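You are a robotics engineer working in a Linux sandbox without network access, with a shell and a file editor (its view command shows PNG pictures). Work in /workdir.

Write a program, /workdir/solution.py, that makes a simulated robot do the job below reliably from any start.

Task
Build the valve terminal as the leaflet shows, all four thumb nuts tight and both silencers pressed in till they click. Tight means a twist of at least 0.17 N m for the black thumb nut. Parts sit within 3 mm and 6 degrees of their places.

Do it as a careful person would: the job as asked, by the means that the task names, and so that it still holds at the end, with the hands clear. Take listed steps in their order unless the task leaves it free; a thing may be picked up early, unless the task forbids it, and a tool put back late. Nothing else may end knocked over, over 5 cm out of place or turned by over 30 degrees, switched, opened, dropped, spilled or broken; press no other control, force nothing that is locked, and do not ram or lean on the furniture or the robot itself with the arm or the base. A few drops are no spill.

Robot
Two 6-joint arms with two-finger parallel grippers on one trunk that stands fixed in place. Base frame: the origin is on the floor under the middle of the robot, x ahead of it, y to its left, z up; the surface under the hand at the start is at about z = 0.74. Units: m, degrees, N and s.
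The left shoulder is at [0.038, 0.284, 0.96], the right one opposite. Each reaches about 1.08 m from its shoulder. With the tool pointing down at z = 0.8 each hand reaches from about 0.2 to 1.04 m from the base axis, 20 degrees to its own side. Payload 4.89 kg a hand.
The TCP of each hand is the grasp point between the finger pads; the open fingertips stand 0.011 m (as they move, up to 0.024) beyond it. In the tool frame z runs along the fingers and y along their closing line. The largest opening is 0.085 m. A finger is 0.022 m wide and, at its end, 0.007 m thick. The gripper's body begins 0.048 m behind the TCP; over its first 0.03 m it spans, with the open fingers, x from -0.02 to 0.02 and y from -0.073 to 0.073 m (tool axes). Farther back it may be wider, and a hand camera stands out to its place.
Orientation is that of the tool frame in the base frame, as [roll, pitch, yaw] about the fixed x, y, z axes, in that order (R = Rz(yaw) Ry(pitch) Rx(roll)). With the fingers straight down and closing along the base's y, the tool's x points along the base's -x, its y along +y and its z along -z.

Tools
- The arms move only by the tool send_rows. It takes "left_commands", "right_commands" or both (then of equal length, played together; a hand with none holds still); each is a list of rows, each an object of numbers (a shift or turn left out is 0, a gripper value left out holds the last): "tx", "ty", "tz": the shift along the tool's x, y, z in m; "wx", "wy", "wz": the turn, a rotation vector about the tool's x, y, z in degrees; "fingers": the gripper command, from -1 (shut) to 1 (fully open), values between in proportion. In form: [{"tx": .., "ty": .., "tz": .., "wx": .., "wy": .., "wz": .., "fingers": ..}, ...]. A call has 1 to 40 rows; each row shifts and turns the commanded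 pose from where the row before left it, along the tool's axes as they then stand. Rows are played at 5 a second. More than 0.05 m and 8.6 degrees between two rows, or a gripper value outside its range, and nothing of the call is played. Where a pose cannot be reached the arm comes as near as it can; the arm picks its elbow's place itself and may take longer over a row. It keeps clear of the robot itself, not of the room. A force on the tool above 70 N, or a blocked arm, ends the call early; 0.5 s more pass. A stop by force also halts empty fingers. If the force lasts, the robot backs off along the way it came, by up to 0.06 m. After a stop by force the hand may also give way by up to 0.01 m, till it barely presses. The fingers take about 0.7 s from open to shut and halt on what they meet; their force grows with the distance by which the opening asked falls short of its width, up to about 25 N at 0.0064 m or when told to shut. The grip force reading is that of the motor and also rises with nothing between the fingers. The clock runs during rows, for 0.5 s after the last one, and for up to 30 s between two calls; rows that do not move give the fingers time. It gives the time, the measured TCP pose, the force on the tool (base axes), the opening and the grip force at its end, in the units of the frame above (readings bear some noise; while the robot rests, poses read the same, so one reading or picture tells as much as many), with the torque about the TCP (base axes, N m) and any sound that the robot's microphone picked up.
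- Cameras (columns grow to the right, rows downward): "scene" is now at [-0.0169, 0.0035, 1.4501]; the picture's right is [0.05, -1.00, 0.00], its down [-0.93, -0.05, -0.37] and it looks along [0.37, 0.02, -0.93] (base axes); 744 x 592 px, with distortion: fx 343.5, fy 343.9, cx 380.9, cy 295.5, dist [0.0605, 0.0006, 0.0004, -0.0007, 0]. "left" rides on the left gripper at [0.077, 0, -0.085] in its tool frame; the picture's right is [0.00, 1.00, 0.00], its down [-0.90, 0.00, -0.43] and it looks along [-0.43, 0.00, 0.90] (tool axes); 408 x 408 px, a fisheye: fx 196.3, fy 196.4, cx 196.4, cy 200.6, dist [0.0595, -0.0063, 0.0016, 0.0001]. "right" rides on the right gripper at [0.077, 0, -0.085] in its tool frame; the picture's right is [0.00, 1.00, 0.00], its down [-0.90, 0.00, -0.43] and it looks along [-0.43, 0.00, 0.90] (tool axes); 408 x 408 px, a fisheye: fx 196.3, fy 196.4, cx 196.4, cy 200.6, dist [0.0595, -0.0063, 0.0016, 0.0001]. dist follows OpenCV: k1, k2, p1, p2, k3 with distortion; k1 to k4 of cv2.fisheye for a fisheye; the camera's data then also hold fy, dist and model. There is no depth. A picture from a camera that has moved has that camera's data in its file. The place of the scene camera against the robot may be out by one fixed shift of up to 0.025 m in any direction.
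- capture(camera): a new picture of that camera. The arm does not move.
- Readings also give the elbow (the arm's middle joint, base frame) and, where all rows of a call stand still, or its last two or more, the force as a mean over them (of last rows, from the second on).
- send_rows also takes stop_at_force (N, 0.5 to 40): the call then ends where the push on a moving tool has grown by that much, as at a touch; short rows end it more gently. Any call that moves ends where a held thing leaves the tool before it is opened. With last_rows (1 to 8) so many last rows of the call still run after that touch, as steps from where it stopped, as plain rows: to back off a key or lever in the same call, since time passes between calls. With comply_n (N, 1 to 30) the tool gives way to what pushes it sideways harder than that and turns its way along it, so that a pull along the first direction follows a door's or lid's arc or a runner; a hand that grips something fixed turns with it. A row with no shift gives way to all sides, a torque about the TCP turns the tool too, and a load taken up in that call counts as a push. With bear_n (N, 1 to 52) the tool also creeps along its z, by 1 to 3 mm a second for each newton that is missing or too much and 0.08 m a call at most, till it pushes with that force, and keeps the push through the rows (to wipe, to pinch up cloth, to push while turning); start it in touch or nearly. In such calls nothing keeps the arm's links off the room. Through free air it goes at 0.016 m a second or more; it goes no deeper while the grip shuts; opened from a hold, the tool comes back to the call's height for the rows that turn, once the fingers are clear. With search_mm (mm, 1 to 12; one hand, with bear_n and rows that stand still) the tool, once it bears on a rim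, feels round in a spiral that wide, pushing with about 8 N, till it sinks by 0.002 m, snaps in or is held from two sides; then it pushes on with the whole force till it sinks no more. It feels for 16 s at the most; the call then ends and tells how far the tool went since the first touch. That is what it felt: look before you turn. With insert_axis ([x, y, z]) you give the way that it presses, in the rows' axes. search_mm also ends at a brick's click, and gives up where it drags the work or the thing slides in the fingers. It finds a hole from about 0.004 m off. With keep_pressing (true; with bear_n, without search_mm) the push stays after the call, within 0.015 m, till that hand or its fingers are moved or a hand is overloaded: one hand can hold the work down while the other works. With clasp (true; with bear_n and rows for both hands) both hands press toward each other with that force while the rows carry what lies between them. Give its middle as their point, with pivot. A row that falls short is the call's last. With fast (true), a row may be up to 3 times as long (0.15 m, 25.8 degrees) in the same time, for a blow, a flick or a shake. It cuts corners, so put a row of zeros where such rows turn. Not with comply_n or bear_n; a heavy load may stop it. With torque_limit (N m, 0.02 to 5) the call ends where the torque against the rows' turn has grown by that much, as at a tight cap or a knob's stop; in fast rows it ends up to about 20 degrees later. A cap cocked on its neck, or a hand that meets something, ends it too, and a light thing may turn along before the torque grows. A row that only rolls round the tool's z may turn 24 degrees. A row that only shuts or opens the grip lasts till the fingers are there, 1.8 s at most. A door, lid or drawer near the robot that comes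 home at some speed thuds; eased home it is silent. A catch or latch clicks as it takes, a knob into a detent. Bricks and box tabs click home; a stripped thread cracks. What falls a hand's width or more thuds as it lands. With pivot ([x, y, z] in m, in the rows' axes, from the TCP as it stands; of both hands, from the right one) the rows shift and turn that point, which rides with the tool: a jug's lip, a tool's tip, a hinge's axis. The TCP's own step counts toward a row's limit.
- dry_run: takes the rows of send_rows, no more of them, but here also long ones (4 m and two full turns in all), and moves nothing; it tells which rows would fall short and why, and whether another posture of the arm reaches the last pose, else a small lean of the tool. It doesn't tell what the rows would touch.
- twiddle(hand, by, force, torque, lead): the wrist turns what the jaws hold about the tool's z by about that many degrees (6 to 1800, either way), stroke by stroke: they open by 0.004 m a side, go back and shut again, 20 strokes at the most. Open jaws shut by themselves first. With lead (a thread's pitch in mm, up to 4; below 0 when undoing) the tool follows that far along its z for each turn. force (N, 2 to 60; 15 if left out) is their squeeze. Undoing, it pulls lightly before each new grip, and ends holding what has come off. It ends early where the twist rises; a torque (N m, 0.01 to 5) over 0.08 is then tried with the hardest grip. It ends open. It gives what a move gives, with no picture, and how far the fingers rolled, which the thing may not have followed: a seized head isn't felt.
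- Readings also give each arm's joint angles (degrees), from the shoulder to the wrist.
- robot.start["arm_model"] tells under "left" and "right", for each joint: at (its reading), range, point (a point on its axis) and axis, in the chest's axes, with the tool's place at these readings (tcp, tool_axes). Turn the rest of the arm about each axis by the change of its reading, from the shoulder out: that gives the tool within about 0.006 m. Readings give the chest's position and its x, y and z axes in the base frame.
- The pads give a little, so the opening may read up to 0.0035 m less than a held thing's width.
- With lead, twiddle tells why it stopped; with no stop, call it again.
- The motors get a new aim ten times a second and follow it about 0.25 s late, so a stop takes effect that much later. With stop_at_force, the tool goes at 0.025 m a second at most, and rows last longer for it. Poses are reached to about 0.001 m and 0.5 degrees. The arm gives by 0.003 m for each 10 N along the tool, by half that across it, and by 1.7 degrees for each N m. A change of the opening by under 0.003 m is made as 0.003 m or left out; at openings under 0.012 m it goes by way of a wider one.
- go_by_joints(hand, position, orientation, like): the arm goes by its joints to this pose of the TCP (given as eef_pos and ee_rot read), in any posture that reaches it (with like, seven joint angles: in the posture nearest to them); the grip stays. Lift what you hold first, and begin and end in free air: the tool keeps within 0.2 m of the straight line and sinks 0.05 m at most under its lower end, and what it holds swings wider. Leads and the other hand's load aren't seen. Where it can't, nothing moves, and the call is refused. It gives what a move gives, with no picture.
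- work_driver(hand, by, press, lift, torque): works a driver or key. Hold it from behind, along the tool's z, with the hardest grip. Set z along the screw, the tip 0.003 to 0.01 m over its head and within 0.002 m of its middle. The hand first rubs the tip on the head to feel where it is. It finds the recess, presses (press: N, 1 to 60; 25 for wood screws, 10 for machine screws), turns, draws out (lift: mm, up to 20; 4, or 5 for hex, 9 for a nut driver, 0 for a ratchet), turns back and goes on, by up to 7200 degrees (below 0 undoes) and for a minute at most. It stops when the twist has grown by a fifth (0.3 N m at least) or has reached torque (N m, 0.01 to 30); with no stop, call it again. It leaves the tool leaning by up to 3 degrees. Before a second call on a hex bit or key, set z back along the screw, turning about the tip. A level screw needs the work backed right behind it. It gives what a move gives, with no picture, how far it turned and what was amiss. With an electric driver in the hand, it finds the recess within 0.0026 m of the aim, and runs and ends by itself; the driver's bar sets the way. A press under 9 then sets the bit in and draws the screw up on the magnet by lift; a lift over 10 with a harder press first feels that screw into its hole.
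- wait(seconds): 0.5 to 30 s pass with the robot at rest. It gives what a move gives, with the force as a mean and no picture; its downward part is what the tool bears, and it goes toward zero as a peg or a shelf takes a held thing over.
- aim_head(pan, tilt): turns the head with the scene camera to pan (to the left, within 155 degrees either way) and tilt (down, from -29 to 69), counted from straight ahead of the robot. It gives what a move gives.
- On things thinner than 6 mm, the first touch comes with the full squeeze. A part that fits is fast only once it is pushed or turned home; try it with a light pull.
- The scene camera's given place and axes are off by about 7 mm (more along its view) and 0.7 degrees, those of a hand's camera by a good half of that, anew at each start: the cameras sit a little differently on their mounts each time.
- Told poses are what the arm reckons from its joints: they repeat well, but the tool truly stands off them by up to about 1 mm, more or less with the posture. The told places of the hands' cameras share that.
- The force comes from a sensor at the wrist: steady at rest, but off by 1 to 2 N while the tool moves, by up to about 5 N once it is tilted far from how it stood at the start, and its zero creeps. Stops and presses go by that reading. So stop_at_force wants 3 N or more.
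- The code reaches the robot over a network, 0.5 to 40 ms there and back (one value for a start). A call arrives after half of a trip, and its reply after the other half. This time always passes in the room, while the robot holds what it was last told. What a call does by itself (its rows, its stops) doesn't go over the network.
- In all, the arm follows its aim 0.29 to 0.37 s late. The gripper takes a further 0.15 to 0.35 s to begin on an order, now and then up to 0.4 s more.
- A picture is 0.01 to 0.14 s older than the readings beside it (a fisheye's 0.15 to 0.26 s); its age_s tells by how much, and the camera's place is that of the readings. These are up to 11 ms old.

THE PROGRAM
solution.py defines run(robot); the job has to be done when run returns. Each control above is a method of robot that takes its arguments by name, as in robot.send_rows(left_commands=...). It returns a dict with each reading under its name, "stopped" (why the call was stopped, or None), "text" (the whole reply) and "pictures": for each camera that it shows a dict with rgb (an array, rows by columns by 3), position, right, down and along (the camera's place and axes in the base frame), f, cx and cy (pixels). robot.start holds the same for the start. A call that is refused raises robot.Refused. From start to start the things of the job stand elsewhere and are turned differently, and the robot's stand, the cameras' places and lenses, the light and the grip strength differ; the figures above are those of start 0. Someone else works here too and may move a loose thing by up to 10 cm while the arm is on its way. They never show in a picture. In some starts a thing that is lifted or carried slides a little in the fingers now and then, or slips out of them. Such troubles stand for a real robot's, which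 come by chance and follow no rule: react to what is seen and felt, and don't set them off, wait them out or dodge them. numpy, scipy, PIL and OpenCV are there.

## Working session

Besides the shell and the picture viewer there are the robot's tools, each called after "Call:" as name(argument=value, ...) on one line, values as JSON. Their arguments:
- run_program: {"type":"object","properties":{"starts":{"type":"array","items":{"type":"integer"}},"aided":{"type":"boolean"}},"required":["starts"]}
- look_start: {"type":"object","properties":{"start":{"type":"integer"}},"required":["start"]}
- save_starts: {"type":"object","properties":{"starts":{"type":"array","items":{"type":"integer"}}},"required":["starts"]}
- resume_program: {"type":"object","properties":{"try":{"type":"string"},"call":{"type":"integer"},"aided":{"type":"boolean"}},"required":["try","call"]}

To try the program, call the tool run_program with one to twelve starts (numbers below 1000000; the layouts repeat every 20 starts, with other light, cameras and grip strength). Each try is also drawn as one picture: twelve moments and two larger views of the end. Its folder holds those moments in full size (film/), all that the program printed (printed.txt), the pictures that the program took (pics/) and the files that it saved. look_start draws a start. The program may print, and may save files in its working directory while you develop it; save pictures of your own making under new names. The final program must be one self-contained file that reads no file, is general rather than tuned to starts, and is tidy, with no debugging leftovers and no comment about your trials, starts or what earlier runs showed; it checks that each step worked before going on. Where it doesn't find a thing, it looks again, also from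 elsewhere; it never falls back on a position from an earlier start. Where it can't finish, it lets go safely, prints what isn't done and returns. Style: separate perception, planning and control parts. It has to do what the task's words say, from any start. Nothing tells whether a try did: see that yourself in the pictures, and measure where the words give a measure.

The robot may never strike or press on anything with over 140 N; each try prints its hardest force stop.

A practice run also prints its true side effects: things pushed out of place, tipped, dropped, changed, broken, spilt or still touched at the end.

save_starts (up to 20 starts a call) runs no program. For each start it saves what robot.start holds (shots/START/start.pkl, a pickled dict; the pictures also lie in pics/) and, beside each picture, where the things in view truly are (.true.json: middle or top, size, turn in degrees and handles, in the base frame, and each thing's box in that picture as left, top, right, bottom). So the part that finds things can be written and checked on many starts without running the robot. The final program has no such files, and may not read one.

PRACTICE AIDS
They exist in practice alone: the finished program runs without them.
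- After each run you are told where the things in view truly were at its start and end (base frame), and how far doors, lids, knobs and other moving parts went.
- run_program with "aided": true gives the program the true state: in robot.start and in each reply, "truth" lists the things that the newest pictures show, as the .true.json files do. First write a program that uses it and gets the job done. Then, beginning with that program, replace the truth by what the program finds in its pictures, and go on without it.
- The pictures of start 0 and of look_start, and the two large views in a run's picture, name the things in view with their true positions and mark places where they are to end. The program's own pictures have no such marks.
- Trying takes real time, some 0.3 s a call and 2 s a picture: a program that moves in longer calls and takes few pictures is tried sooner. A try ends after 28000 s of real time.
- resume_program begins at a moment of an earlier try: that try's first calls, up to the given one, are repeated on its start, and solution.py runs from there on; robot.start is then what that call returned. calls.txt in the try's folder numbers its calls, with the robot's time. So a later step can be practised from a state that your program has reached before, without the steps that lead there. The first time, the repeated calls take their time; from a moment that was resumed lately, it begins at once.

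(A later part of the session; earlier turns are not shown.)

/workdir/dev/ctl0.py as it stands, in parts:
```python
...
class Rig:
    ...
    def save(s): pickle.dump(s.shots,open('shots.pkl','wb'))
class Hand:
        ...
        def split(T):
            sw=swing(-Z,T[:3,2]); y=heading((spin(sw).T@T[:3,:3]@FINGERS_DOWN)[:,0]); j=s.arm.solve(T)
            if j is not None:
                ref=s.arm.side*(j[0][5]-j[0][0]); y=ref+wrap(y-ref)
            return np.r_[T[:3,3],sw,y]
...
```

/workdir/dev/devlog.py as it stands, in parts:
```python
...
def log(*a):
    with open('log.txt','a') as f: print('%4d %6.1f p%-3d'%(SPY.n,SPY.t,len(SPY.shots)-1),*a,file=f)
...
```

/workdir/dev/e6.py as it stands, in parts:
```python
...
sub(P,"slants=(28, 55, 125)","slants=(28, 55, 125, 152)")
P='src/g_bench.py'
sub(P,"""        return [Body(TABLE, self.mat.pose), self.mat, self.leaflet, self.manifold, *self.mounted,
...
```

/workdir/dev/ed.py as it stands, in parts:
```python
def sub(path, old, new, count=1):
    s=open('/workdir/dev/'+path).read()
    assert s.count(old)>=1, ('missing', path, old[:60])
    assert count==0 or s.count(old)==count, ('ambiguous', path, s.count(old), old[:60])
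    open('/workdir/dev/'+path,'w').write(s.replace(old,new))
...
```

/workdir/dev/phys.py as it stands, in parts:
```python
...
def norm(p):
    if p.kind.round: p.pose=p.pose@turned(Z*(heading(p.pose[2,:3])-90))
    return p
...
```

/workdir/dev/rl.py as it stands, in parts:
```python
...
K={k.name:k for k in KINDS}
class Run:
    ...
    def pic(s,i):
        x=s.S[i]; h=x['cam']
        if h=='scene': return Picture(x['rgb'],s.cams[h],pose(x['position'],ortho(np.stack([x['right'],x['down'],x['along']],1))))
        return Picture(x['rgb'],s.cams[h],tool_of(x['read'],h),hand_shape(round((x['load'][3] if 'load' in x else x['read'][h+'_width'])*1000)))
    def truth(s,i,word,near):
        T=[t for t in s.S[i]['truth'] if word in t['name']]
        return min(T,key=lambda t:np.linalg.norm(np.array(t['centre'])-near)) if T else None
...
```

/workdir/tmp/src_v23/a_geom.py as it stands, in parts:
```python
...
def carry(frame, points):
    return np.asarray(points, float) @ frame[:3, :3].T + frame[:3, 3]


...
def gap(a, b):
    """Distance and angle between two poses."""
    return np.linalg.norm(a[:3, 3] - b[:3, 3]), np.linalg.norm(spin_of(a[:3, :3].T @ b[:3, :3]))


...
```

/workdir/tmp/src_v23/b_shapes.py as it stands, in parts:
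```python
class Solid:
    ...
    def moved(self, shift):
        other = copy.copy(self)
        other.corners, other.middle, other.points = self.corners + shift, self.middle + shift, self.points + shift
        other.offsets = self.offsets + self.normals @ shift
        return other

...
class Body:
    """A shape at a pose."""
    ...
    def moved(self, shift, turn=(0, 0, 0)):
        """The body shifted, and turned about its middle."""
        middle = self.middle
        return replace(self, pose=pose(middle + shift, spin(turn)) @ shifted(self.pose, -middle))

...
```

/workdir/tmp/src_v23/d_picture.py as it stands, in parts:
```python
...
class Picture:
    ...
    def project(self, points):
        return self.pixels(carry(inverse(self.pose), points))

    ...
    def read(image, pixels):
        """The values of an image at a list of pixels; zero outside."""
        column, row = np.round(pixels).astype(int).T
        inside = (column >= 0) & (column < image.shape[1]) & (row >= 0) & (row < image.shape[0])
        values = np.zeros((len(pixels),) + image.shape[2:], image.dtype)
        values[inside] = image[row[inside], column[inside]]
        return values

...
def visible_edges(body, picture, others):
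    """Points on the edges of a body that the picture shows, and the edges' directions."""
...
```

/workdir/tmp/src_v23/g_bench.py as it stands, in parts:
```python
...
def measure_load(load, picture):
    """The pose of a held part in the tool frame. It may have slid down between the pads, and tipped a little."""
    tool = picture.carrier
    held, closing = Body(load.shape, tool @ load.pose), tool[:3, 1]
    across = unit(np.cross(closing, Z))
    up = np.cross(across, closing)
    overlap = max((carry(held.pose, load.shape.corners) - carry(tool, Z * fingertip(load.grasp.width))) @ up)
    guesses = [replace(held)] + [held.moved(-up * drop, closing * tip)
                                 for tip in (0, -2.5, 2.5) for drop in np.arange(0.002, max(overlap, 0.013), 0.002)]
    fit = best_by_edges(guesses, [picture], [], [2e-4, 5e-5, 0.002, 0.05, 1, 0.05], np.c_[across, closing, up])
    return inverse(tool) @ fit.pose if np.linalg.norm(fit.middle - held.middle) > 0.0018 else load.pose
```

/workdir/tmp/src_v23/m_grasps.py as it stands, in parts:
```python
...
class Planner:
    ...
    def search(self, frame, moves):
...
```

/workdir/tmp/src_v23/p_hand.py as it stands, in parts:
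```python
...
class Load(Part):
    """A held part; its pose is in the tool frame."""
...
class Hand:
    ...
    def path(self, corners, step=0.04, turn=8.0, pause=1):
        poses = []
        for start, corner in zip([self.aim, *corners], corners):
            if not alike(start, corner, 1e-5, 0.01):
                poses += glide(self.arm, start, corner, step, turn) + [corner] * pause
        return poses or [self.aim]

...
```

Call:
run_program(starts=[41,42,45,47,48,50,51,54])

```text
start 41: the program ran to its end; ended at 1723 s after 1110 calls; force stops 0; side effects: none; picture: runs/029_start41/film.png
truly, at the start (base frame, m): valve manifold middle [0.52, 0.049, 0.806], turned 96.0 degrees; blue valve middle [0.655, 0.231, 0.774], turned 141.0 degrees; solenoid coil middle [0.522, 0.401, 0.767], turned -25.0 degrees; green valve middle [0.671, -0.032, 0.774], turned 60.0 degrees; solenoid coil middle [0.614, 0.39, 0.767], turned -120.0 degrees; orange valve middle [0.63, 0.479, 0.772], turned -10.0 degrees; solenoid coil middle [0.395, 0.191, 0.767], turned 28.0 degrees; red blanking plate middle [0.664, -0.321, 0.76], turned -12.0 degrees; black thumb nut middle [0.559, -0.26, 0.759], turned -105.0 degrees; black thumb nut middle [0.396, -0.032, 0.759], turned -149.0 degrees; black thumb nut middle [0.59, -0.192, 0.759], turned -156.0 degrees; black thumb nut middle [0.438, -0.258, 0.759], turned 144.0 degrees; white silencer middle [0.465, -0.201, 0.779], turned 4.0 degrees; white silencer middle [0.687, 0.046, 0.779], turned -78.0 degrees; valve terminal leaflet middle [0.83, 0.186, 0.873], turned -91.0 degrees; valve terminal board middle [0.542, 0.063, 0.755], turned -88.0 degrees
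truly, at the end (base frame, m): valve manifold middle [0.52, 0.049, 0.806], turned 96.0 degrees; blue valve middle [0.531, -0.054, 0.812], turned 96.0 degrees; solenoid coil middle [0.495, -0.006, 0.835], turned 96.0 degrees; green valve middle [0.526, -0.003, 0.812], turned 97.0 degrees; solenoid coil middle [0.489, 0.046, 0.835], turned 97.0 degrees; orange valve middle [0.52, 0.05, 0.812], turned 97.0 degrees; solenoid coil middle [0.501, -0.057, 0.835], turned 97.0 degrees; red blanking plate middle [0.514, 0.101, 0.798], turned 96.0 degrees; black thumb nut middle [0.497, 0.046, 0.857], turned -131.0 degrees; black thumb nut middle [0.491, 0.098, 0.813], turned -159.0 degrees; black thumb nut middle [0.508, -0.057, 0.857], turned 175.0 degrees; black thumb nut middle [0.502, -0.005, 0.857], turned 127.0 degrees; white silencer middle [0.533, 0.161, 0.82], turned 12.0 degrees; white silencer middle [0.483, 0.156, 0.82], turned -85.0 degrees
The valve terminal is built.

start 42: the program ran to its end; ended at 1760 s after 1112 calls; force stops 0; side effects: none; picture: runs/029_start42/film.png
truly, at the start (base frame, m): valve manifold middle [0.437, -0.14, 0.806], turned -89.0 degrees; blue valve middle [0.451, 0.136, 0.774], turned -84.0 degrees; solenoid coil middle [0.242, -0.149, 0.767], turned -135.0 degrees; green valve middle [0.333, 0.192, 0.774], turned -87.0 degrees; solenoid coil middle [0.242, 0.152, 0.767], turned -39.0 degrees; orange valve middle [0.472, 0.243, 0.774], turned -22.0 degrees; solenoid coil middle [0.54, 0.186, 0.767], turned -97.0 degrees; red blanking plate middle [0.416, -0.371, 0.76], turned -46.0 degrees; black thumb nut middle [0.244, -0.068, 0.759], turned -5.0 degrees; black thumb nut middle [0.311, -0.167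, 0.759], turned 163.0 degrees; black thumb nut middle [0.539, -0.281, 0.759], turned 76.0 degrees; black thumb nut middle [0.259, -0.24, 0.759], turned 80.0 degrees; white silencer middle [0.53, -0.158, 0.779], turned -50.0 degrees; white silencer middle [0.488, -0.547, 0.767], turned -143.0 degrees; valve terminal leaflet middle [0.672, -0.186, 0.873], turned -91.0 degrees; valve terminal board middle [0.387, -0.141, 0.755], turned -89.0 degrees
truly, at the end (base frame, m): valve manifold middle [0.437, -0.14, 0.806], turned -89.0 degrees; blue valve middle [0.435, -0.037, 0.812], turned -89.0 degrees; solenoid coil middle [0.467, -0.088, 0.835], turned -89.0 degrees; green valve middle [0.436, -0.088, 0.812], turned -89.0 degrees; solenoid coil middle [0.469, -0.14, 0.835], turned -88.0 degrees; orange valve middle [0.438, -0.141, 0.812], turned -89.0 degrees; solenoid coil middle [0.467, -0.036, 0.835], turned -89.0 degrees; red blanking plate middle [0.439, -0.193, 0.798], turned -89.0 degrees; black thumb nut middle [0.46, -0.088, 0.857], turned -39.0 degrees; black thumb nut middle [0.459, -0.036, 0.857], turned 148.0 degrees; black thumb nut middle [0.462, -0.192, 0.813], turned 108.0 degrees; black thumb nut middle [0.461, -0.14, 0.857], turned 70.0 degrees; white silencer middle [0.465, -0.25, 0.82], turned -57.0 degrees; white silencer middle [0.415, -0.251, 0.82], turned -145.0 degrees
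coil on the green valve: the coil slipped out of the fingers
The valve terminal is built.

start 45: the program ran to its end; ended at 1825 s after 1172 calls; force stops 0; side effects: none; picture: runs/029_start45/film.png
truly, at the start (base frame, m): valve manifold middle [0.433, -0.02, 0.806], turned -90.0 degrees; blue valve middle [0.532, 0.296, 0.774], turned -2.0 degrees; solenoid coil middle [0.251, 0.268, 0.767], turned 50.0 degrees; green valve middle [0.402, 0.236, 0.774], turned -25.0 degrees; solenoid coil middle [0.286, 0.111, 0.767], turned -18.0 degrees; orange valve middle [0.308, 0.358, 0.774], turned -99.0 degrees; solenoid coil middle [0.391, 0.394, 0.763], turned -172.0 degrees; red blanking plate middle [0.264, -0.238, 0.76], turned -136.0 degrees; black thumb nut middle [0.277, -0.367, 0.759], turned -152.0 degrees; black thumb nut middle [0.49, -0.218, 0.759], turned -17.0 degrees; black thumb nut middle [0.556, -0.362, 0.75], turned 121.0 degrees; black thumb nut middle [0.328, -0.15, 0.759], turned 0.0 degrees; white silencer middle [0.279, -0.104, 0.779], turned -164.0 degrees; white silencer middle [0.524, -0.309, 0.779], turned 52.0 degrees; valve terminal leaflet middle [0.686, -0.097, 0.873], turned -92.0 degrees; purple mini valve middle [0.478, 0.67, 0.749], turned 10.0 degrees
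truly, at the end (base frame, m): valve manifold middle [0.433, -0.02, 0.806], turned -90.0 degrees; blue valve middle [0.434, 0.084, 0.812], turned -90.0 degrees; solenoid coil middle [0.465, 0.031, 0.835], turned -90.0 degrees; green valve middle [0.434, 0.032, 0.812], turned -90.0 degrees; solenoid coil middle [0.464, 0.084, 0.835], turned -90.0 degrees; orange valve middle [0.434, -0.021, 0.812], turned -90.0 degrees; solenoid coil middle [0.464, -0.021, 0.835], turned -90.0 degrees; red blanking plate middle [0.434, -0.072, 0.798], turned -90.0 degrees; black thumb nut middle [0.457, -0.02, 0.857], turned -177.0 degrees; black thumb nut middle [0.457, -0.072, 0.813], turned 5.0 degrees; black thumb nut middle [0.457, 0.032, 0.857], turned 113.0 degrees; black thumb nut middle [0.457, 0.084, 0.857], turned -22.0 degrees; white silencer middle [0.458, -0.13, 0.82], turned -162.0 degrees; white silencer middle [0.408, -0.13, 0.82], turned 46.0 degrees
blue valve: the blue valve has slid too far in the fingers
The valve terminal is built.

start 47: the program ran to its end; ended at 1730 s after 1174 calls; force stops 0; side effects: none; picture: runs/029_start47/film.png
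truly, at the start (base frame, m): valve manifold middle [0.439, -0.016, 0.806], turned 20.0 degrees; blue valve middle [0.428, 0.213, 0.774], turned -5.0 degrees; solenoid coil middle [0.333, 0.193, 0.767], turned -101.0 degrees; green valve middle [0.583, 0.158, 0.774], turned -128.0 degrees; solenoid coil middle [0.451, 0.355, 0.767], turned 135.0 degrees; orange valve middle [0.356, 0.334, 0.774], turned 91.0 degrees; solenoid coil middle [0.495, 0.177, 0.767], turned 22.0 degrees; red blanking plate middle [0.463, -0.403, 0.76], turned 116.0 degrees; black thumb nut middle [0.525, -0.188, 0.759], turned -21.0 degrees; black thumb nut middle [0.468, -0.294, 0.759], turned -67.0 degrees; black thumb nut middle [0.32, -0.308, 0.759], turned -132.0 degrees; black thumb nut middle [0.315, -0.411, 0.759], turned -130.0 degrees; white silencer middle [0.505, -0.326, 0.779], turned -94.0 degrees; white silencer middle [0.323, -0.209, 0.779], turned 98.0 degrees; valve terminal board middle [0.451, -0.037, 0.755], turned -93.0 degrees; valve terminal leaflet middle [0.791, -0.084, 0.873], turned -100.0 degrees
truly, at the end (base frame, m): valve manifold middle [0.44, -0.016, 0.806], turned 20.0 degrees; blue valve middle [0.343, -0.051, 0.812], turned 20.0 degrees; solenoid coil middle [0.332, -0.021, 0.835], turned 20.0 degrees; green valve middle [0.391, -0.034, 0.812], turned 20.0 degrees; solenoid coil middle [0.43, 0.013, 0.835], turned 19.0 degrees; orange valve middle [0.44, -0.016, 0.812], turned 20.0 degrees; solenoid coil middle [0.381, -0.004, 0.835], turned 20.0 degrees; red blanking plate middle [0.489, 0.002, 0.798], turned 20.0 degrees; black thumb nut middle [0.481, 0.024, 0.813], turned -51.0 degrees; black thumb nut middle [0.383, -0.011, 0.857], turned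 -92.0 degrees; black thumb nut middle [0.334, -0.028, 0.857], turned -159.0 degrees; black thumb nut middle [0.432, 0.007, 0.857], turned -152.0 degrees; white silencer middle [0.552, -0.002, 0.82], turned -83.0 degrees; white silencer middle [0.535, 0.045, 0.82], turned 110.0 degrees
coil on the blue valve: the coil slipped out of the fingers
coil on the green valve: the coil slipped out of the fingers
thumb nut on the blue valve: the thumb nut comes to rest on nothing
The valve terminal is built.

start 48: the program ran to its end; ended at 1722 s after 1096 calls; force stops 0; side effects: none; picture: runs/029_start48/film.png
truly, at the start (base frame, m): valve manifold middle [0.512, 0.051, 0.806], turned 174.0 degrees; blue valve middle [0.431, 0.41, 0.774], turned -9.0 degrees; solenoid coil middle [0.588, 0.405, 0.767], turned -86.0 degrees; green valve middle [0.626, 0.276, 0.774], turned 101.0 degrees; solenoid coil middle [0.635, 0.329, 0.767], turned 96.0 degrees; orange valve middle [0.352, 0.404, 0.774], turned -172.0 degrees; solenoid coil middle [0.4, 0.187, 0.767], turned -34.0 degrees; red blanking plate middle [0.385, -0.073, 0.76], turned -86.0 degrees; black thumb nut middle [0.642, -0.076, 0.759], turned 159.0 degrees; black thumb nut middle [0.605, -0.17, 0.759], turned -6.0 degrees; black thumb nut middle [0.604, -0.319, 0.759], turned 105.0 degrees; black thumb nut middle [0.589, -0.241, 0.759], turned 90.0 degrees; white silencer middle [0.408, -0.318, 0.779], turned -48.0 degrees; white silencer middle [0.362, -0.165, 0.779], turned 6.0 degrees; valve terminal leaflet middle [0.817, -0.076, 0.873], turned -97.0 degrees; valve terminal board middle [0.483, 0.01, 0.755], turned -89.0 degrees
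truly, at the end (base frame, m): valve manifold middle [0.512, 0.051, 0.806], turned 174.0 degrees; blue valve middle [0.616, 0.04, 0.812], turned 174.0 degrees; solenoid coil middle [0.509, 0.02, 0.835], turned 174.0 degrees; green valve middle [0.564, 0.045, 0.812], turned 174.0 degrees; solenoid coil middle [0.562, 0.014, 0.835], turned 174.0 degrees; orange valve middle [0.512, 0.051, 0.812], turned 174.0 degrees; solenoid coil middle [0.612, 0.009, 0.835], turned 175.0 degrees; red blanking plate middle [0.461, 0.055, 0.798], turned 175.0 degrees; black thumb nut middle [0.458, 0.032, 0.813], turned 134.0 degrees; black thumb nut middle [0.613, 0.017, 0.857], turned -25.0 degrees; black thumb nut middle [0.51, 0.027, 0.857], turned 93.0 degrees; black thumb nut middle [0.562, 0.022, 0.857], turned 74.0 degrees; white silencer middle [0.405, 0.086, 0.82], turned -46.0 degrees; white silencer middle [0.4, 0.037, 0.82], turned 10.0 degrees
The valve terminal is built.

start 50: the program ran to its end; ended at 1779 s after 1175 calls; force stops 0; side effects: none; picture: runs/029_start50/film.png
truly, at the start (base frame, m): valve manifold middle [0.736, -0.053, 0.806], turned -89.0 degrees; blue valve middle [0.601, 0.074, 0.774], turned -129.0 degrees; solenoid coil middle [0.658, 0.313, 0.767], turned 68.0 degrees; green valve middle [0.752, 0.157, 0.774], turned -93.0 degrees; solenoid coil middle [0.827, 0.114, 0.767], turned 3.0 degrees; orange valve middle [0.759, 0.311, 0.774], turned -148.0 degrees; solenoid coil middle [0.572, 0.339, 0.767], turned -167.0 degrees; red blanking plate middle [0.828, -0.443, 0.76], turned 102.0 degrees; black thumb nut middle [0.535, -0.252, 0.759], turned 136.0 degrees; black thumb nut middle [0.842, -0.357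, 0.759], turned -16.0 degrees; black thumb nut middle [0.556, -0.161, 0.759], turned 153.0 degrees; black thumb nut middle [0.785, -0.316, 0.759], turned 68.0 degrees; white silencer middle [0.613, -0.068, 0.779], turned -153.0 degrees; white silencer middle [0.855, -0.183, 0.767], turned 37.0 degrees; valve terminal board middle [0.686, -0.054, 0.755], turned -89.0 degrees; yellow light sensor middle [0.644, 0.618, 0.749], turned -15.0 degrees
truly, at the end (base frame, m): valve manifold middle [0.736, -0.053, 0.806], turned -89.0 degrees; blue valve middle [0.734, 0.05, 0.812], turned -89.0 degrees; solenoid coil middle [0.766, -0.001, 0.835], turned -89.0 degrees; green valve middle [0.736, -0.001, 0.812], turned -89.0 degrees; solenoid coil middle [0.764, 0.051, 0.835], turned -88.0 degrees; orange valve middle [0.737, -0.054, 0.812], turned -89.0 degrees; solenoid coil middle [0.767, -0.053, 0.835], turned -88.0 degrees; red blanking plate middle [0.738, -0.106, 0.798], turned -88.0 degrees; black thumb nut middle [0.759, -0.001, 0.857], turned 109.0 degrees; black thumb nut middle [0.76, -0.053, 0.857], turned -33.0 degrees; black thumb nut middle [0.761, -0.105, 0.813], turned 117.0 degrees; black thumb nut middle [0.758, 0.051, 0.857], turned 53.0 degrees; white silencer middle [0.713, -0.164, 0.82], turned -155.0 degrees; white silencer middle [0.763, -0.163, 0.82], turned 32.0 degrees
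coil on the green valve: the coil slipped out of the fingers
coil on the orange valve: the coil did not come between the fingers
coil on the orange valve: the coil is no longer where it was seen
The valve terminal is built.

start 51: the program ran to its end; ended at 1798 s after 1174 calls; force stops 0; side effects: none; picture: runs/029_start51/film.png
truly, at the start (base frame, m): valve manifold middle [0.662, 0.078, 0.806], turned 84.0 degrees; blue valve middle [0.58, 0.333, 0.774], turned -22.0 degrees; solenoid coil middle [0.553, 0.141, 0.767], turned -174.0 degrees; green valve middle [0.466, 0.278, 0.774], turned 74.0 degrees; solenoid coil middle [0.642, 0.501, 0.767], turned 71.0 degrees; orange valve middle [0.723, 0.435, 0.774], turned 86.0 degrees; solenoid coil middle [0.467, 0.129, 0.767], turned 3.0 degrees; red blanking plate middle [0.559, -0.267, 0.76], turned -36.0 degrees; black thumb nut middle [0.704, -0.131, 0.759], turned -25.0 degrees; black thumb nut middle [0.756, -0.254, 0.752], turned -90.0 degrees; black thumb nut middle [0.727, -0.195, 0.759], turned -66.0 degrees; black thumb nut middle [0.442, -0.226, 0.759], turned 163.0 degrees; white silencer middle [0.459, -0.115, 0.779], turned -28.0 degrees; white silencer middle [0.583, -0.131, 0.779], turned -112.0 degrees; valve terminal board middle [0.586, 0.105, 0.755], turned -90.0 degrees; valve terminal leaflet middle [0.936, 0.199, 0.873], turned -89.0 degrees
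truly, at the end (base frame, m): valve manifold middle [0.662, 0.079, 0.806], turned 84.0 degrees; blue valve middle [0.651, -0.024, 0.812], turned 84.0 degrees; solenoid coil middle [0.621, -0.021, 0.835], turned 85.0 degrees; green valve middle [0.657, 0.027, 0.812], turned 84.0 degrees; solenoid coil middle [0.631, 0.082, 0.835], turned 83.0 degrees; orange valve middle [0.662, 0.079, 0.812], turned 84.0 degrees; solenoid coil middle [0.626, 0.031, 0.835], turned 84.0 degrees; red blanking plate middle [0.668, 0.131, 0.798], turned 84.0 degrees; black thumb nut middle [0.643, 0.133, 0.813], turned -55.0 degrees; black thumb nut middle [0.633, 0.029, 0.857], turned 120.0 degrees; black thumb nut middle [0.628, -0.022, 0.857], turned -84.0 degrees; black thumb nut middle [0.638, 0.081, 0.857], turned 142.0 degrees; white silencer middle [0.698, 0.186, 0.82], turned -18.0 degrees; white silencer middle [0.648, 0.191, 0.82], turned -99.0 degrees
The valve terminal is built.

start 54: the program ran to its end; ended at 1824 s after 1169 calls; force stops 0; side effects: none; picture: runs/029_start54/film.png
truly, at the start (base frame, m): valve manifold middle [0.475, -0.092, 0.806], turned 176.0 degrees; blue valve middle [0.581, 0.41, 0.753], turned -86.0 degrees; solenoid coil middle [0.316, 0.203, 0.767], turned 36.0 degrees; green valve middle [0.553, 0.139, 0.774], turned 91.0 degrees; solenoid coil middle [0.345, 0.069, 0.767], turned -24.0 degrees; orange valve middle [0.565, 0.081, 0.774], turned 70.0 degrees; solenoid coil middle [0.374, 0.136, 0.767], turned 54.0 degrees; red blanking plate middle [0.445, 0.037, 0.76], turned 77.0 degrees; black thumb nut middle [0.511, -0.427, 0.759], turned 133.0 degrees; black thumb nut middle [0.327, -0.329, 0.759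], turned 109.0 degrees; black thumb nut middle [0.565, -0.27, 0.759], turned 111.0 degrees; black thumb nut middle [0.523, -0.332, 0.759], turned 174.0 degrees; white silencer middle [0.503, -0.231, 0.779], turned 70.0 degrees; white silencer middle [0.581, -0.423, 0.779], turned 161.0 degrees; valve terminal leaflet middle [0.785, -0.014, 0.873], turned -91.0 degrees; valve terminal board middle [0.46, -0.035, 0.755], turned -90.0 degrees
truly, at the end (base frame, m): valve manifold middle [0.475, -0.091, 0.806], turned 176.0 degrees; blue valve middle [0.578, -0.1, 0.812], turned 175.0 degrees; solenoid coil middle [0.473, -0.123, 0.835], turned 176.0 degrees; green valve middle [0.527, -0.096, 0.812], turned 175.0 degrees; solenoid coil middle [0.576, -0.13, 0.835], turned 175.0 degrees; orange valve middle [0.475, -0.091, 0.812], turned 175.0 degrees; solenoid coil middle [0.525, -0.126, 0.835], turned 175.0 degrees; red blanking plate middle [0.422, -0.087, 0.798], turned 175.0 degrees; black thumb nut middle [0.473, -0.115, 0.857], turned 119.0 degrees; black thumb nut middle [0.525, -0.119, 0.857], turned 90.0 degrees; black thumb nut middle [0.421, -0.111, 0.813], turned 90.0 degrees; black thumb nut middle [0.577, -0.123, 0.857], turned 157.0 degrees; white silencer middle [0.363, -0.108, 0.82], turned 70.0 degrees; white silencer middle [0.367, -0.058, 0.82], turned 167.0 degrees
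blue valve: the blue valve is no longer where it was seen
The valve terminal is built.
```

```bash
cd /workdir/runs; grep -n -B16 -A14 "rest on nothing" 029_start47/log.txt | cut -c1-170; echo; grep -n -B7 -A8 "slid too far" 029_start45/log.txt | cut -c1-170; echo; grep -n -B6 -A12 "did not come between" 029_start50/log.txt | cut -c1-170; for d in 029_*; do echo -n "$d swing "; grep "coil swing" $d/log.txt | awk '{printf "%s ", $NF}'; echo -n " screwed "; grep "screwed" $d/log.txt | awk '{printf "%s ", $NF}'; grep END $d/log.txt; done
```

```text
160- 654  933.1 p85      roll 78: 27 True turns 6.24 limit 0.27 F [0.4, 1.4, -0.9] w 0.0239 37.1
161- 661  941.5 p85      roll 78: 7 True turns 6.26 limit 0.27 F [0.0, -0.6, 0.2] w 0.0245 36.9
162- 661  941.5 p85      screwed 6.26
163- 663  944.2 p85  == thumb nut on the blue valve   cpu 116
164- 671  951.0 p87    coil swing 0.0
165- 683  970.2 p89    update 2 pics, 5 loose
166- 683  970.2 p89    examined left 2 thumb nut [ 0.32  -0.308  0.759] tilt 0 q 0.78 
167- 687  975.8 p89    plan left w 25/37 c 0.00 lean 0>0 final True [ 0.334 -0.028  0.849]
168- 690  978.3 p90    confirm True q 0.89 thumb nut [ 0.32  -0.308  0.759] tilt 0 q 0.78 
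169- 695  987.8 p90    took w 0.0245 f 37.1
170- 700  993.5 p91    load d [ 0.  -0.   4.8] [-0.  -0.2  0. ] 
171- 700  993.5 p91    track 0.49 d [0.4 0. ] 0.23
172- 704  997.2 p92    load d [0. 0. 0.] [0. 0. 0.] 
173- 704  997.2 p92    track 0.46 d [-0.5  0.5] -0.26
174- 706 1001.5 p92      feel False short [ 0.3 -0.3 -0.4] F [0.8, 0.8, 0.6]
175- 707 1003.5 p92      feel False short [ 0.1 -0.3  0.1] F [0.0, 0.6, 0.6]
176: 708 1004.7 p92  SETBACK the thumb nut comes to rest on nothing
177- 710 1008.8 p92  == thumb nut on the blue valve   cpu 124
178- 716 1019.3 p92      feel False short [-0.1 -0.6 -0.3] F [0.4, 0.2, 0.6]
179- 718 1021.8 p92    set down
180- 726 1028.5 p94    coil swing 0.1
181- 734 1036.5 p96    update 2 pics, 5 loose
182- 734 1036.5 p96    examined left 2 thumb nut [ 0.462 -0.177  0.759] tilt 0 q 0.78 
183- 738 1040.8 p96    plan left w 25/37 c 0.00 lean 0>0 final True [ 0.334 -0.028  0.849]
184- 741 1042.9 p97    confirm True q 0.84 thumb nut [ 0.462 -0.177  0.759] tilt 0 q 0.78 
185- 746 1052.3 p97    took w 0.0245 f 37.1
186- 750 1056.2 p98    load d [0. 0. 0.] [0. 0. 0.] 
187- 750 1056.2 p98    track 0.49 d [ 0.2 -0.2] 0.22
188- 754 1060.1 p99    load d [0. 0. 0.] [0. 0. 0.] 
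189- 754 1060.1 p99    track 0.44 d [ 0.  -0.3] -0.02
190- 756 1064.3 p99      feel True short [-1.   0.3  0. ] F [0.0, 0.3, 0.1]

22- 112  168.0 p24    update 2 pics, 13 loose
23- 120  183.5 p26    update 4 pics, 13 loose
24- 120  183.5 p26    examined left 4 blue valve [0.532 0.295 0.774] tilt 0 q 0.87 
25- 124  190.1 p26    plan left w 26/38 c 0.00 lean 0>0 final True [0.433 0.084 0.789]
26- 127  192.7 p27    confirm True q 0.85 blue valve [0.532 0.295 0.774] tilt 0 q 0.87 
27- 132  202.6 p27    took w 0.0259 f 30.3
28- 136  208.2 p28    load d [-0.2  0.  15.2] [ 0.  -0.2  0. ] 
29: 136  208.2 p28  SETBACK the blue valve has slid too far in the fingers
30- 138  212.8 p28  == blue valve   cpu 59
31- 143  220.3 p28      feel True short [ 0.4 -0.1  8.7] F [0.5, -1.1, -0.9]
32- 145  223.1 p28    set down
33- 153  229.2 p30    update 2 pics, 13 loose
34- 153  229.2 p30    examined left 2 blue valve [0.483 0.2   0.774] tilt 0 q 0.90 
35- 157  232.7 p30    plan left w 26/38 c 0.00 lean 0>0 final True [0.433 0.084 0.789]
36- 160  235.3 p31    confirm True q 0.87 blue valve [0.483 0.2   0.774] tilt 0 q 0.90 
37- 165  245.1 p31    took w 0.0259 f 30.6

122- 410  615.3 p68  == coil on the orange valve   cpu 98
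123- 419  631.5 p70    update 2 pics, 7 loose
124- 427  644.2 p72    update 4 pics, 7 loose
125- 427  644.2 p72    examined left 4 coil [0.572 0.339 0.767] tilt 0 q 0.77 
126- 431  654.8 p72    plan left w 28/40 c 0.00 lean 0>0 final True [ 0.76  -0.054  0.819]
127- 434  656.8 p73    confirm True q 0.65 coil [0.572 0.339 0.766] tilt 0 q 0.77 
128: 441  668.0 p73  SETBACK the coil did not come between the fingers
129- 443  672.0 p73  == coil on the orange valve   cpu 109
130- 451  678.5 p75    update 2 pics, 7 loose
131- 459  693.3 p77    update 4 pics, 7 loose
132- 459  693.3 p77  SETBACK the coil is no longer where it was seen
133- 461  698.7 p77  == coil on the orange valve   cpu 115
134- 469  705.3 p79    update 2 pics, 7 loose
135- 469  705.3 p79    examined left 2 coil [0.605 0.257 0.767] tilt 0 q 0.85 
136- 473  713.1 p79    plan left w 28/40 c 0.00 lean 0>0 final True [ 0.76  -0.054  0.819]
137- 476  714.9 p80    confirm True q 0.85 coil [0.606 0.257 0.767] tilt 0 q 0.85 
138- 481  724.8 p80    took w 0.0281 f 41.6
139- 487  732.8 p81    load d [0. 0. 0.] [0. 0. 0.] 
140- 487  732.8 p81    track 0.53 d [-0.7  0. ] 0.07
029_start41 swing 0.2 0.4 0.4  screwed 6.15 6.15 6.19 6.09 1110 1723.4 p125 END real 1844 cpu 161 MB 322
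029_start42 swing 0.2 0.1 0.6  screwed 6.20 6.22 6.77 6.22 1112 1759.9 p130 END real 1963 cpu 198 MB 323
029_start45 swing 0.3 0.0 0.3 0.2  screwed 6.28 6.40 6.22 6.49 1172 1825.2 p130 END real 1890 cpu 159 MB 322
029_start47 swing 0.0 0.1 0.6 0.4  screwed 6.26 6.33 6.49 6.29 1174 1730.0 p133 END real 1852 cpu 156 MB 323
029_start48 swing 0.3 0.8 0.6  screwed 6.14 6.17 6.08 6.15 1096 1722.4 p124 END real 1905 cpu 176 MB 322
029_start50 swing 0.5 2.1 0.2  screwed 6.21 6.16 6.24 6.20 1175 1779.1 p137 END real 1929 cpu 186 MB 322
029_start51 swing 0.6 0.3 0.3 0.3 1.1  screwed 6.24 6.19 6.19 6.17 1174 1798.0 p132 END real 1825 cpu 175 MB 322
029_start54 swing 0.1 1.5 0.1  screwed 6.13 6.31 6.23 6.21 1169 1823.7 p132 END real 1888 cpu 175 MB 322
```

```bash
cd /workdir/dev; cat z6.py | head -20; cat > /tmp/c9.py <<'E'
import sys; sys.path.insert(0,'/workdir/dev')
exec(open('rl.py').read())
from PIL import Image
r=Run('029_start47'); ims=[]
for i in (91,92,98,99):
    x=r.S[i]; r.cams[x['cam']].mount=x['mount']; p=r.pic(i); name,before,after,w=x['load']
    b=Body(K[name].shape,p.carrier@after); c=np.round(p.project(b.middle)).astype(int)
    im=cv2.resize(p.rgb.clip(0,255)[c[1]-60:c[1]+60,c[0]-60:c[0]+60],None,fx=4,fy=4,interpolation=cv2.INTER_CUBIC).clip(0,255); im=(255*(im/255)**0.6).astype(np.uint8).copy()
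    pts,_=visible_edges(b,p,[])
    for q in (p.project(pts)-c+60.5)*4: cv2.circle(im,tuple(int(v) for v in q),1,(255,0,0),-1)
    ims.append(im); print(i,p.carrier[:3,3])
Image.fromarray(np.hstack(ims)).save('../tmp/a.png')
E
OMP_NUM_THREADS=1 python /tmp/c9.py; sed -n 695,720p ../runs/029_start47/calls.txt | cut -c1-200
```

```text
exec(open('rl.py').read())
from types import SimpleNamespace as NS
for name in sys.argv[1:]:
    r=Run(name); out=[]; tt=0
    for i,x in enumerate(r.S):
        if 'load' not in x: continue
        k,T,R,w=x['load']; r.cams[x['cam']].mount=x['mount']; p=r.pic(i); L=Load(K[k].shape,T,K[k],0,NS(width=w)); t0=time.time(); N=measure_load(L,p); tt+=time.time()-t0
        t=r.truth(i,k.split()[-1],carry(p.carrier@T,L.shape.middle)); e=lambda T:round(float(1e3*np.linalg.norm(carry(p.carrier@T,L.shape.middle)-t['centre'])),1)
        if gap(N,R)[0]>0.0005 or e(N)>3: out.append((i,k,'before',e(T),'old',e(R),'new',e(N)))
    print(name,round(tt),out,flush=True)
91 [ 0.334 -0.028  0.911]
92 [ 0.335 -0.029  0.903]
98 [ 0.334 -0.029  0.914]
99 [ 0.334 -0.029  0.899]
695 987.8 s send_rows
696 987.8 s dry_run
697 991.5 s send_rows
698 992.5 s wait
699 993.5 s wait
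700 993.5 s capture
701 995.0 s send_rows
702 996.2 s send_rows
703 997.2 s wait
704 997.2 s capture
705 998.8 s send_rows
706 1001.5 s send_rows
707 1003.5 s send_rows
708 1004.7 s send_rows
709 1005.7 s wait
710 1008.8 s send_rows
711 1008.9 s dry_run
712 1009.0 s dry_run
713 1012.0 s send_rows
714 1013.0 s wait
715 1015.5 s send_rows
716 1019.3 s send_rows
717 1020.3 s send_rows
718 1021.8 s send_rows
719 1022.2 s dry_run
720 1024.2 s send_rows
```

View /workdir/tmp/a.png

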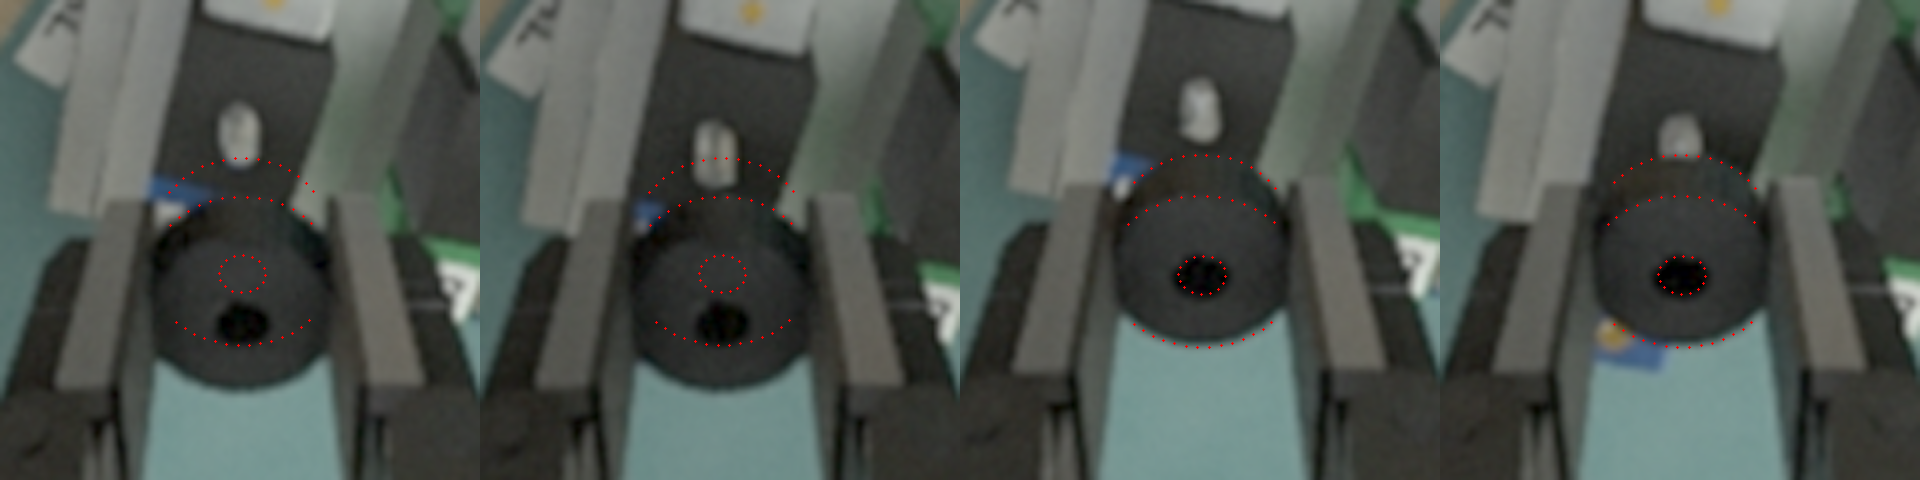

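```bash
cd /workdir/runs; python3 - <<'E'
import glob,re
for f in sorted(glob.glob('0*/log.txt')):
    L=open(f).read().split('\n'); cur=''; 
    for l in L:
        if '== ' in l: cur=l.split('== ')[1].split('  ')[0]
        m=re.search(r'p(\d+)\s+load d \[([^\]]*)\] \[([^\]]*)\](?: \[err \[([^\]]*)\])?',l)
        if m:
            d=[float(x) for x in m[2].split()]; e=[float(x) for x in m[4].split()] if m[4] else None
            if max(map(abs,d))>1.5 or (e and max(map(abs,e))>2.5): print(f[:-8],m[1],cur[:22],d,m[3],e)
E
```

```text
015_start5 28 blue valve [1.5, -0.0, 3.6] -0.  -0.4 -0.  [-1.5, -0.4, 2.6]
016_start18 130 coil on the blue valve [13.1, 0.0, -28.8] -0.  -1.4  0.  [13.1, 3.1, 28.8]
016_start18 134 coil on the blue valve [26.0, -0.0, -27.3] -0.  -1.1 -0.  [-24.8, -7.0, 27.5]
016_start18 140 coil on the blue valve [10.1, 0.0, -10.9]  0. -2.  0. [-8.9, -3.0, 10.6]
016_start18 144 coil on the blue valve [10.3, 0.0, -10.3]  0.  -2.1  0.  [-8.8, -2.5, 10.6]
016_start18 145 coil on the blue valve [15.1, 0.0, -16.0] -0.  -1.3  0.  [-22.4, -6.4, 27.0]
016_start18 149 coil on the blue valve [10.6, 0.0, -10.3]  0.  -1.6  0.  [-9.2, -3.0, 10.1]
016_start18 153 coil on the blue valve [10.1, 0.0, -10.0]  0.  -2.2 -0.  [-9.3, -2.5, 10.7]
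016_start5 34 blue valve [-0.1, 0.0, 6.3] -0.  -2.3  0.  [-0.2, 0.3, 0.8]
016_start5 126 thumb nut on the blue  [31.1, -0.0, -30.0]  0.  -0.4  0.  [-30.1, -8.4, 35.1]
016_start5 134 thumb nut on the blue  [35.0, -0.0, -37.6] -0.  -0.2 -0.  [-24.3, -24.0, 36.8]
017_start18 32 green valve [-0.1, -0.0, 5.2]  0.   0.3 -0.  [1.1, 0.5, -0.0]
017_start18 43 orange valve [-0.1, 0.0, 2.1]  0.  -1.3 -0.  [0.4, -0.5, 0.3]
017_start18 127 thumb nut on the green [-0.0, 0.0, -2.1]  0.   0.1 -0.  [0.6, 0.1, -0.4]
017_start18 135 thumb nut on the orang [0.0, 0.0, 0.0] 0. 0. 0. [0.3, -0.4, -3.0]
017_start18 136 thumb nut on the orang [0.0, 0.0, 0.0] 0. 0. 0. [0.3, -0.4, -3.5]
017_start3 26 blue valve [-0.1, -0.0, 3.8] -0.  -0.9 -0.  [-1.0, 0.7, 0.2]
017_start3 44 red plate [-0.0, -0.0, 2.6] -0.  -0.5 -0.  [0.9, -0.2, 1.0]
017_start3 45 red plate [-0.1, -0.0, 3.4] -0.   0.4  0.  [0.0, -0.3, 0.3]
017_start4 26 blue valve [-0.0, 0.0, 5.0] 0. 1. 0. [0.4, 0.0, 0.6]
017_start4 40 orange valve [-0.1, -0.0, 4.1] -0.  -1.7 -0.  [0.3, 0.1, 0.2]
017_start4 79 coil on the green valv [-0.1, -0.0, 2.4]  0.   0.9 -0.  [-0.4, 0.4, -0.7]
017_start4 128 thumb nut on the green [0.0, -0.0, 6.2] -0.   0.2  0.  [-0.4, 0.5, -0.9]
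017_start6 61 blue valve [0.0, 0.0, 3.9] -0.  -0.8  0.  [-0.4, 0.2, 0.8]
021_start6 53 silencer 2 [0.0, 0.0, 0.0] 0. 0. 0. [-4.1, 1.0, 0.5]
021_start6 54 silencer 2 [0.0, 0.0, 0.0] 0. 0. 0. [-4.0, 1.0, 0.3]
022_start12 125 silencer 1 [-0.0, 0.0, 2.8] -0.  -0.3 -0.  [-0.5, -0.3, -0.3]
022_start3 110 silencer 2 [-0.0, -0.0, 2.0] -0. -1.  0. [-0.4, 0.4, 0.4]
022_start7 32 green valve [-0.2, -0.0, 5.9] -0.  -1.6 -0.  [0.6, 0.2, -0.4]
022_start8 64 coil on the green valv [-0.1, 0.0, 2.0] -0.  -2.1  0.  [-0.1, -0.2, -0.3]
022_start8 101 thumb nut on the orang [0.0, 0.0, 4.5]  0.  -0.1 -0.  [0.5, 0.3, -43.2]
022_start8 102 thumb nut on the orang [0.0, 0.0, 0.0] 0. 0. 0. [-0.1, 0.0, -42.9]
023_start0 53 orange valve [-0.1, -0.0, 4.9]  0.  -2.2  0.  [0.0, 0.1, -1.0]
023_start0 77 coil on the orange val [-0.1, -0.0, 2.8]  0.   2.9 -0.  [0.2, -0.0, -0.1]
024_start24 26 blue valve [0.0, 0.0, 0.0] 0. 0. 0. [-0.8, 0.0, 18.0]
024_start24 27 blue valve [-0.2, 0.0, 13.4]  0.  -3.1 -0.  [-0.9, -0.1, 5.3]
024_start24 48 orange valve [0.0, 0.0, 3.6] -0.  -1.7 -0.  [-0.9, -0.3, 0.2]
024_start25 41 green valve [-0.0, -0.0, 4.3] -0.  -1.9 -0.  [0.0, -0.4, 0.6]
024_start25 65 coil on the blue valve [0.0, 0.0, 0.0] 0. 0. 0. [10.3, -1.0, 25.1]
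025_start21 94 orange valve [0.0, -0.0, 5.1] -0.   0.7 -0.  [0.2, 0.5, 0.1]
025_start27 164 thumb nut on the blue  [-0.0, -0.0, -2.1] -0.   0.1 -0.  [-0.8, -0.9, -0.1]
025_start28 28 blue valve [-0.0, 0.0, 6.2]  0.  -2.6 -0.  [0.2, 0.4, -0.4]
025_start30 108 coil on the blue valve [0.1, 0.0, 11.3] -0.  -0.1  0.  [1.2, -0.3, -0.2]
025_start30 109 coil on the blue valve [-0.1, 0.0, 2.5] -0.   2.6  0.  [1.0, -0.5, -2.4]
025_start30 133 coil on the green valv [-0.0, -0.0, 3.1]  0.   3.2 -0.  [-0.2, -0.4, 0.0]
025_start30 193 coil on the orange val [-0.1, 0.0, 5.5] -0.  -2.4  0.  [0.7, -0.3, -2.3]
026_start49 55 coil on the blue valve [-0.1, 0.0, 2.3] -0.  -3.5  0.  None
026_start53 78 coil on the green valv [-0.1, -0.0, 3.1] -0. -3. -0. None
026_start58 32 green valve [-0.1, 0.0, 5.1] 0.  0.2 0.  None
026_start58 126 silencer 2 [-0.6, -0.0, 2.1] -0.   2.3 -0.  None
026_start58 127 silencer 2 [0.6, -0.0, -2.9] -0.  -2.5 -0.  None
028_start121 126 green valve [-0.2, 0.0, 3.7]  0.  -1.5 -0.  [0.1, -0.4, 0.4]
028_start121 140 orange valve [-0.0, -0.0, 3.1] -0.   1.6  0.  [-0.5, 0.5, 2.7]
028_start121 141 orange valve [0.2, -0.0, 2.8] -0.  -4.3  0.  [-0.5, 0.3, -0.3]
028_start121 155 red plate [0.0, 0.0, 2.6]  0.  -0.3 -0.  [0.1, 0.5, 0.2]
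028_start121 323 coil on the green valv [-0.1, 0.0, 2.7] 0.  0.5 0.  [-0.4, 0.4, 0.7]
028_start125 148 coil on the orange val [0.0, -0.0, 2.6] -0.  -3.2  0.  [-0.2, -0.5, 0.2]
028_start130 54 coil on the blue valve [0.0, -0.0, 10.9]  0.   2.4 -0.  [2.8, -0.2, 3.7]
028_start130 66 coil on the blue valve [-0.1, -0.0, 2.9]  0.   2.8 -0.  [0.7, -0.2, 0.0]
028_start130 132 thumb nut on the blue  [-0.0, -0.0, -1.9] 0.  0.1 0.  [0.1, -0.2, -1.1]
028_start130 198 silencer 2 [0.0, 0.0, 0.0] 0. 0. 0. [0.5, -0.6, 2.8]
029_start45 28 blue valve [-0.2, 0.0, 15.2]  0.  -0.2  0.  None
029_start45 88 thumb nut on the blue  [-0.0, 0.0, -2.4] -0.   0.2  0.  None
029_start47 32 green valve [-0.0, -0.0, 5.6] -0.  -1.9  0.  None
029_start47 38 orange valve [0.1, -0.0, 4.9] -0.   0.6  0.  None
029_start47 91 thumb nut on the blue  [0.0, -0.0, 4.8] -0.  -0.2  0.  None
029_start54 84 thumb nut on the red p [-0.0, -0.0, -2.7] 0.  0.1 0.  None
```

```bash
cd /workdir/dev; cat > /tmp/e4.py <<'E'
import sys; sys.path.insert(0,'/workdir/dev')
from ed import *
sub('src/g_bench.py','''    guesses = [replace(held)] + [held.moved(-up * drop, closing * tip)
                                 for tip in (0, -2.5, 2.5) for drop in np.arange(0.002, max(overlap, 0.013), 0.002)]
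''','''    drops = sorted(np.arange(-0.008, max(overlap, 0.013), 0.002), key=abs)
    guesses = [held.moved(-up * drop, closing * tip) for tip in (0, -2.5, 2.5) for drop in drops]
''')
sub('src/g_bench.py','It may have slid down between the pads, and tipped a little.','It may have slid between the pads, and tipped a little.')
E
python /tmp/e4.py; cat > z6.py <<'E'
exec(open('rl.py').read())
from types import SimpleNamespace as NS
for name in sys.argv[1:]:
    r=Run(name); out=[]; tt=0; n=0
    for i,x in enumerate(r.S):
        if 'load' not in x: continue
        k,T,R,w=x['load']; r.cams[x['cam']].mount=x['mount']; p=r.pic(i); L=Load(K[k].shape,T,K[k],0,NS(width=w)); t0=time.time(); N=measure_load(L,p); tt+=time.time()-t0; n+=1
        t=x['truth'] and r.truth(i,k.split()[-1],carry(p.carrier@T,L.shape.middle)); e=lambda T:round(float(1e3*np.linalg.norm(carry(p.carrier@T,L.shape.middle)-t['centre'])),1) if t else 0
        if gap(N,R)[0]>0.0007 or e(N)>3: out.append((i,k,'before',e(T),'old',e(R),'new',e(N),'dz',round(float(1e3*(carry(N,L.shape.middle)-L.middle)[2]),1)))
    print(name,n,round(tt),out,flush=True)
E
(OMP_NUM_THREADS=1 python z6.py 029_start47 029_start45 029_start54 029_start41 029_start42 029_start48 029_start50 029_start51 026_start58 026_start49 026_start40 026_start44 & OMP_NUM_THREADS=1 python z6.py 028_start121 028_start122 028_start123 028_start125 028_start127 028_start128 028_start130 028_start134 025_start30 025_start27 026_start46 026_start52; wait)
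```

```text
028_start121 12 6 []
029_start47 28 10 [(91, 'thumb nut', 'before', 0, 'old', 0, 'new', 0, 'dz', -4.3), (92, 'thumb nut', 'before', 0, 'old', 0, 'new', 0, 'dz', -9.1)]
028_start122 26 10 []
029_start45 27 10 []
028_start123 26 9 []
029_start54 26 9 []
028_start125 20 9 []
029_start41 26 10 []
028_start127 26 10 []
029_start42 26 10 []
028_start128 26 10 []
029_start48 26 12 [(121, 'silencer', 'before', 0, 'old', 0, 'new', 0, 'dz', -2.0)]
028_start130 27 12 [(54, 'coil', 'before', 14.9, 'old', 4.6, 'new', 4.6, 'dz', 10.9)]
029_start50 26 13 []
028_start134 26 13 []
029_start51 26 14 []
025_start30 32 18 []
026_start58 26 13 [(126, 'silencer', 'before', 0, 'old', 0, 'new', 0, 'dz', -1.8), (127, 'silencer', 'before', 0, 'old', 0, 'new', 0, 'dz', -3.8)]
026_start49 26 13 []
025_start27 38 19 []
026_start40 26 10 []
026_start46 28 13 []
026_start44 28 13 []
026_start52 26 11 []
```

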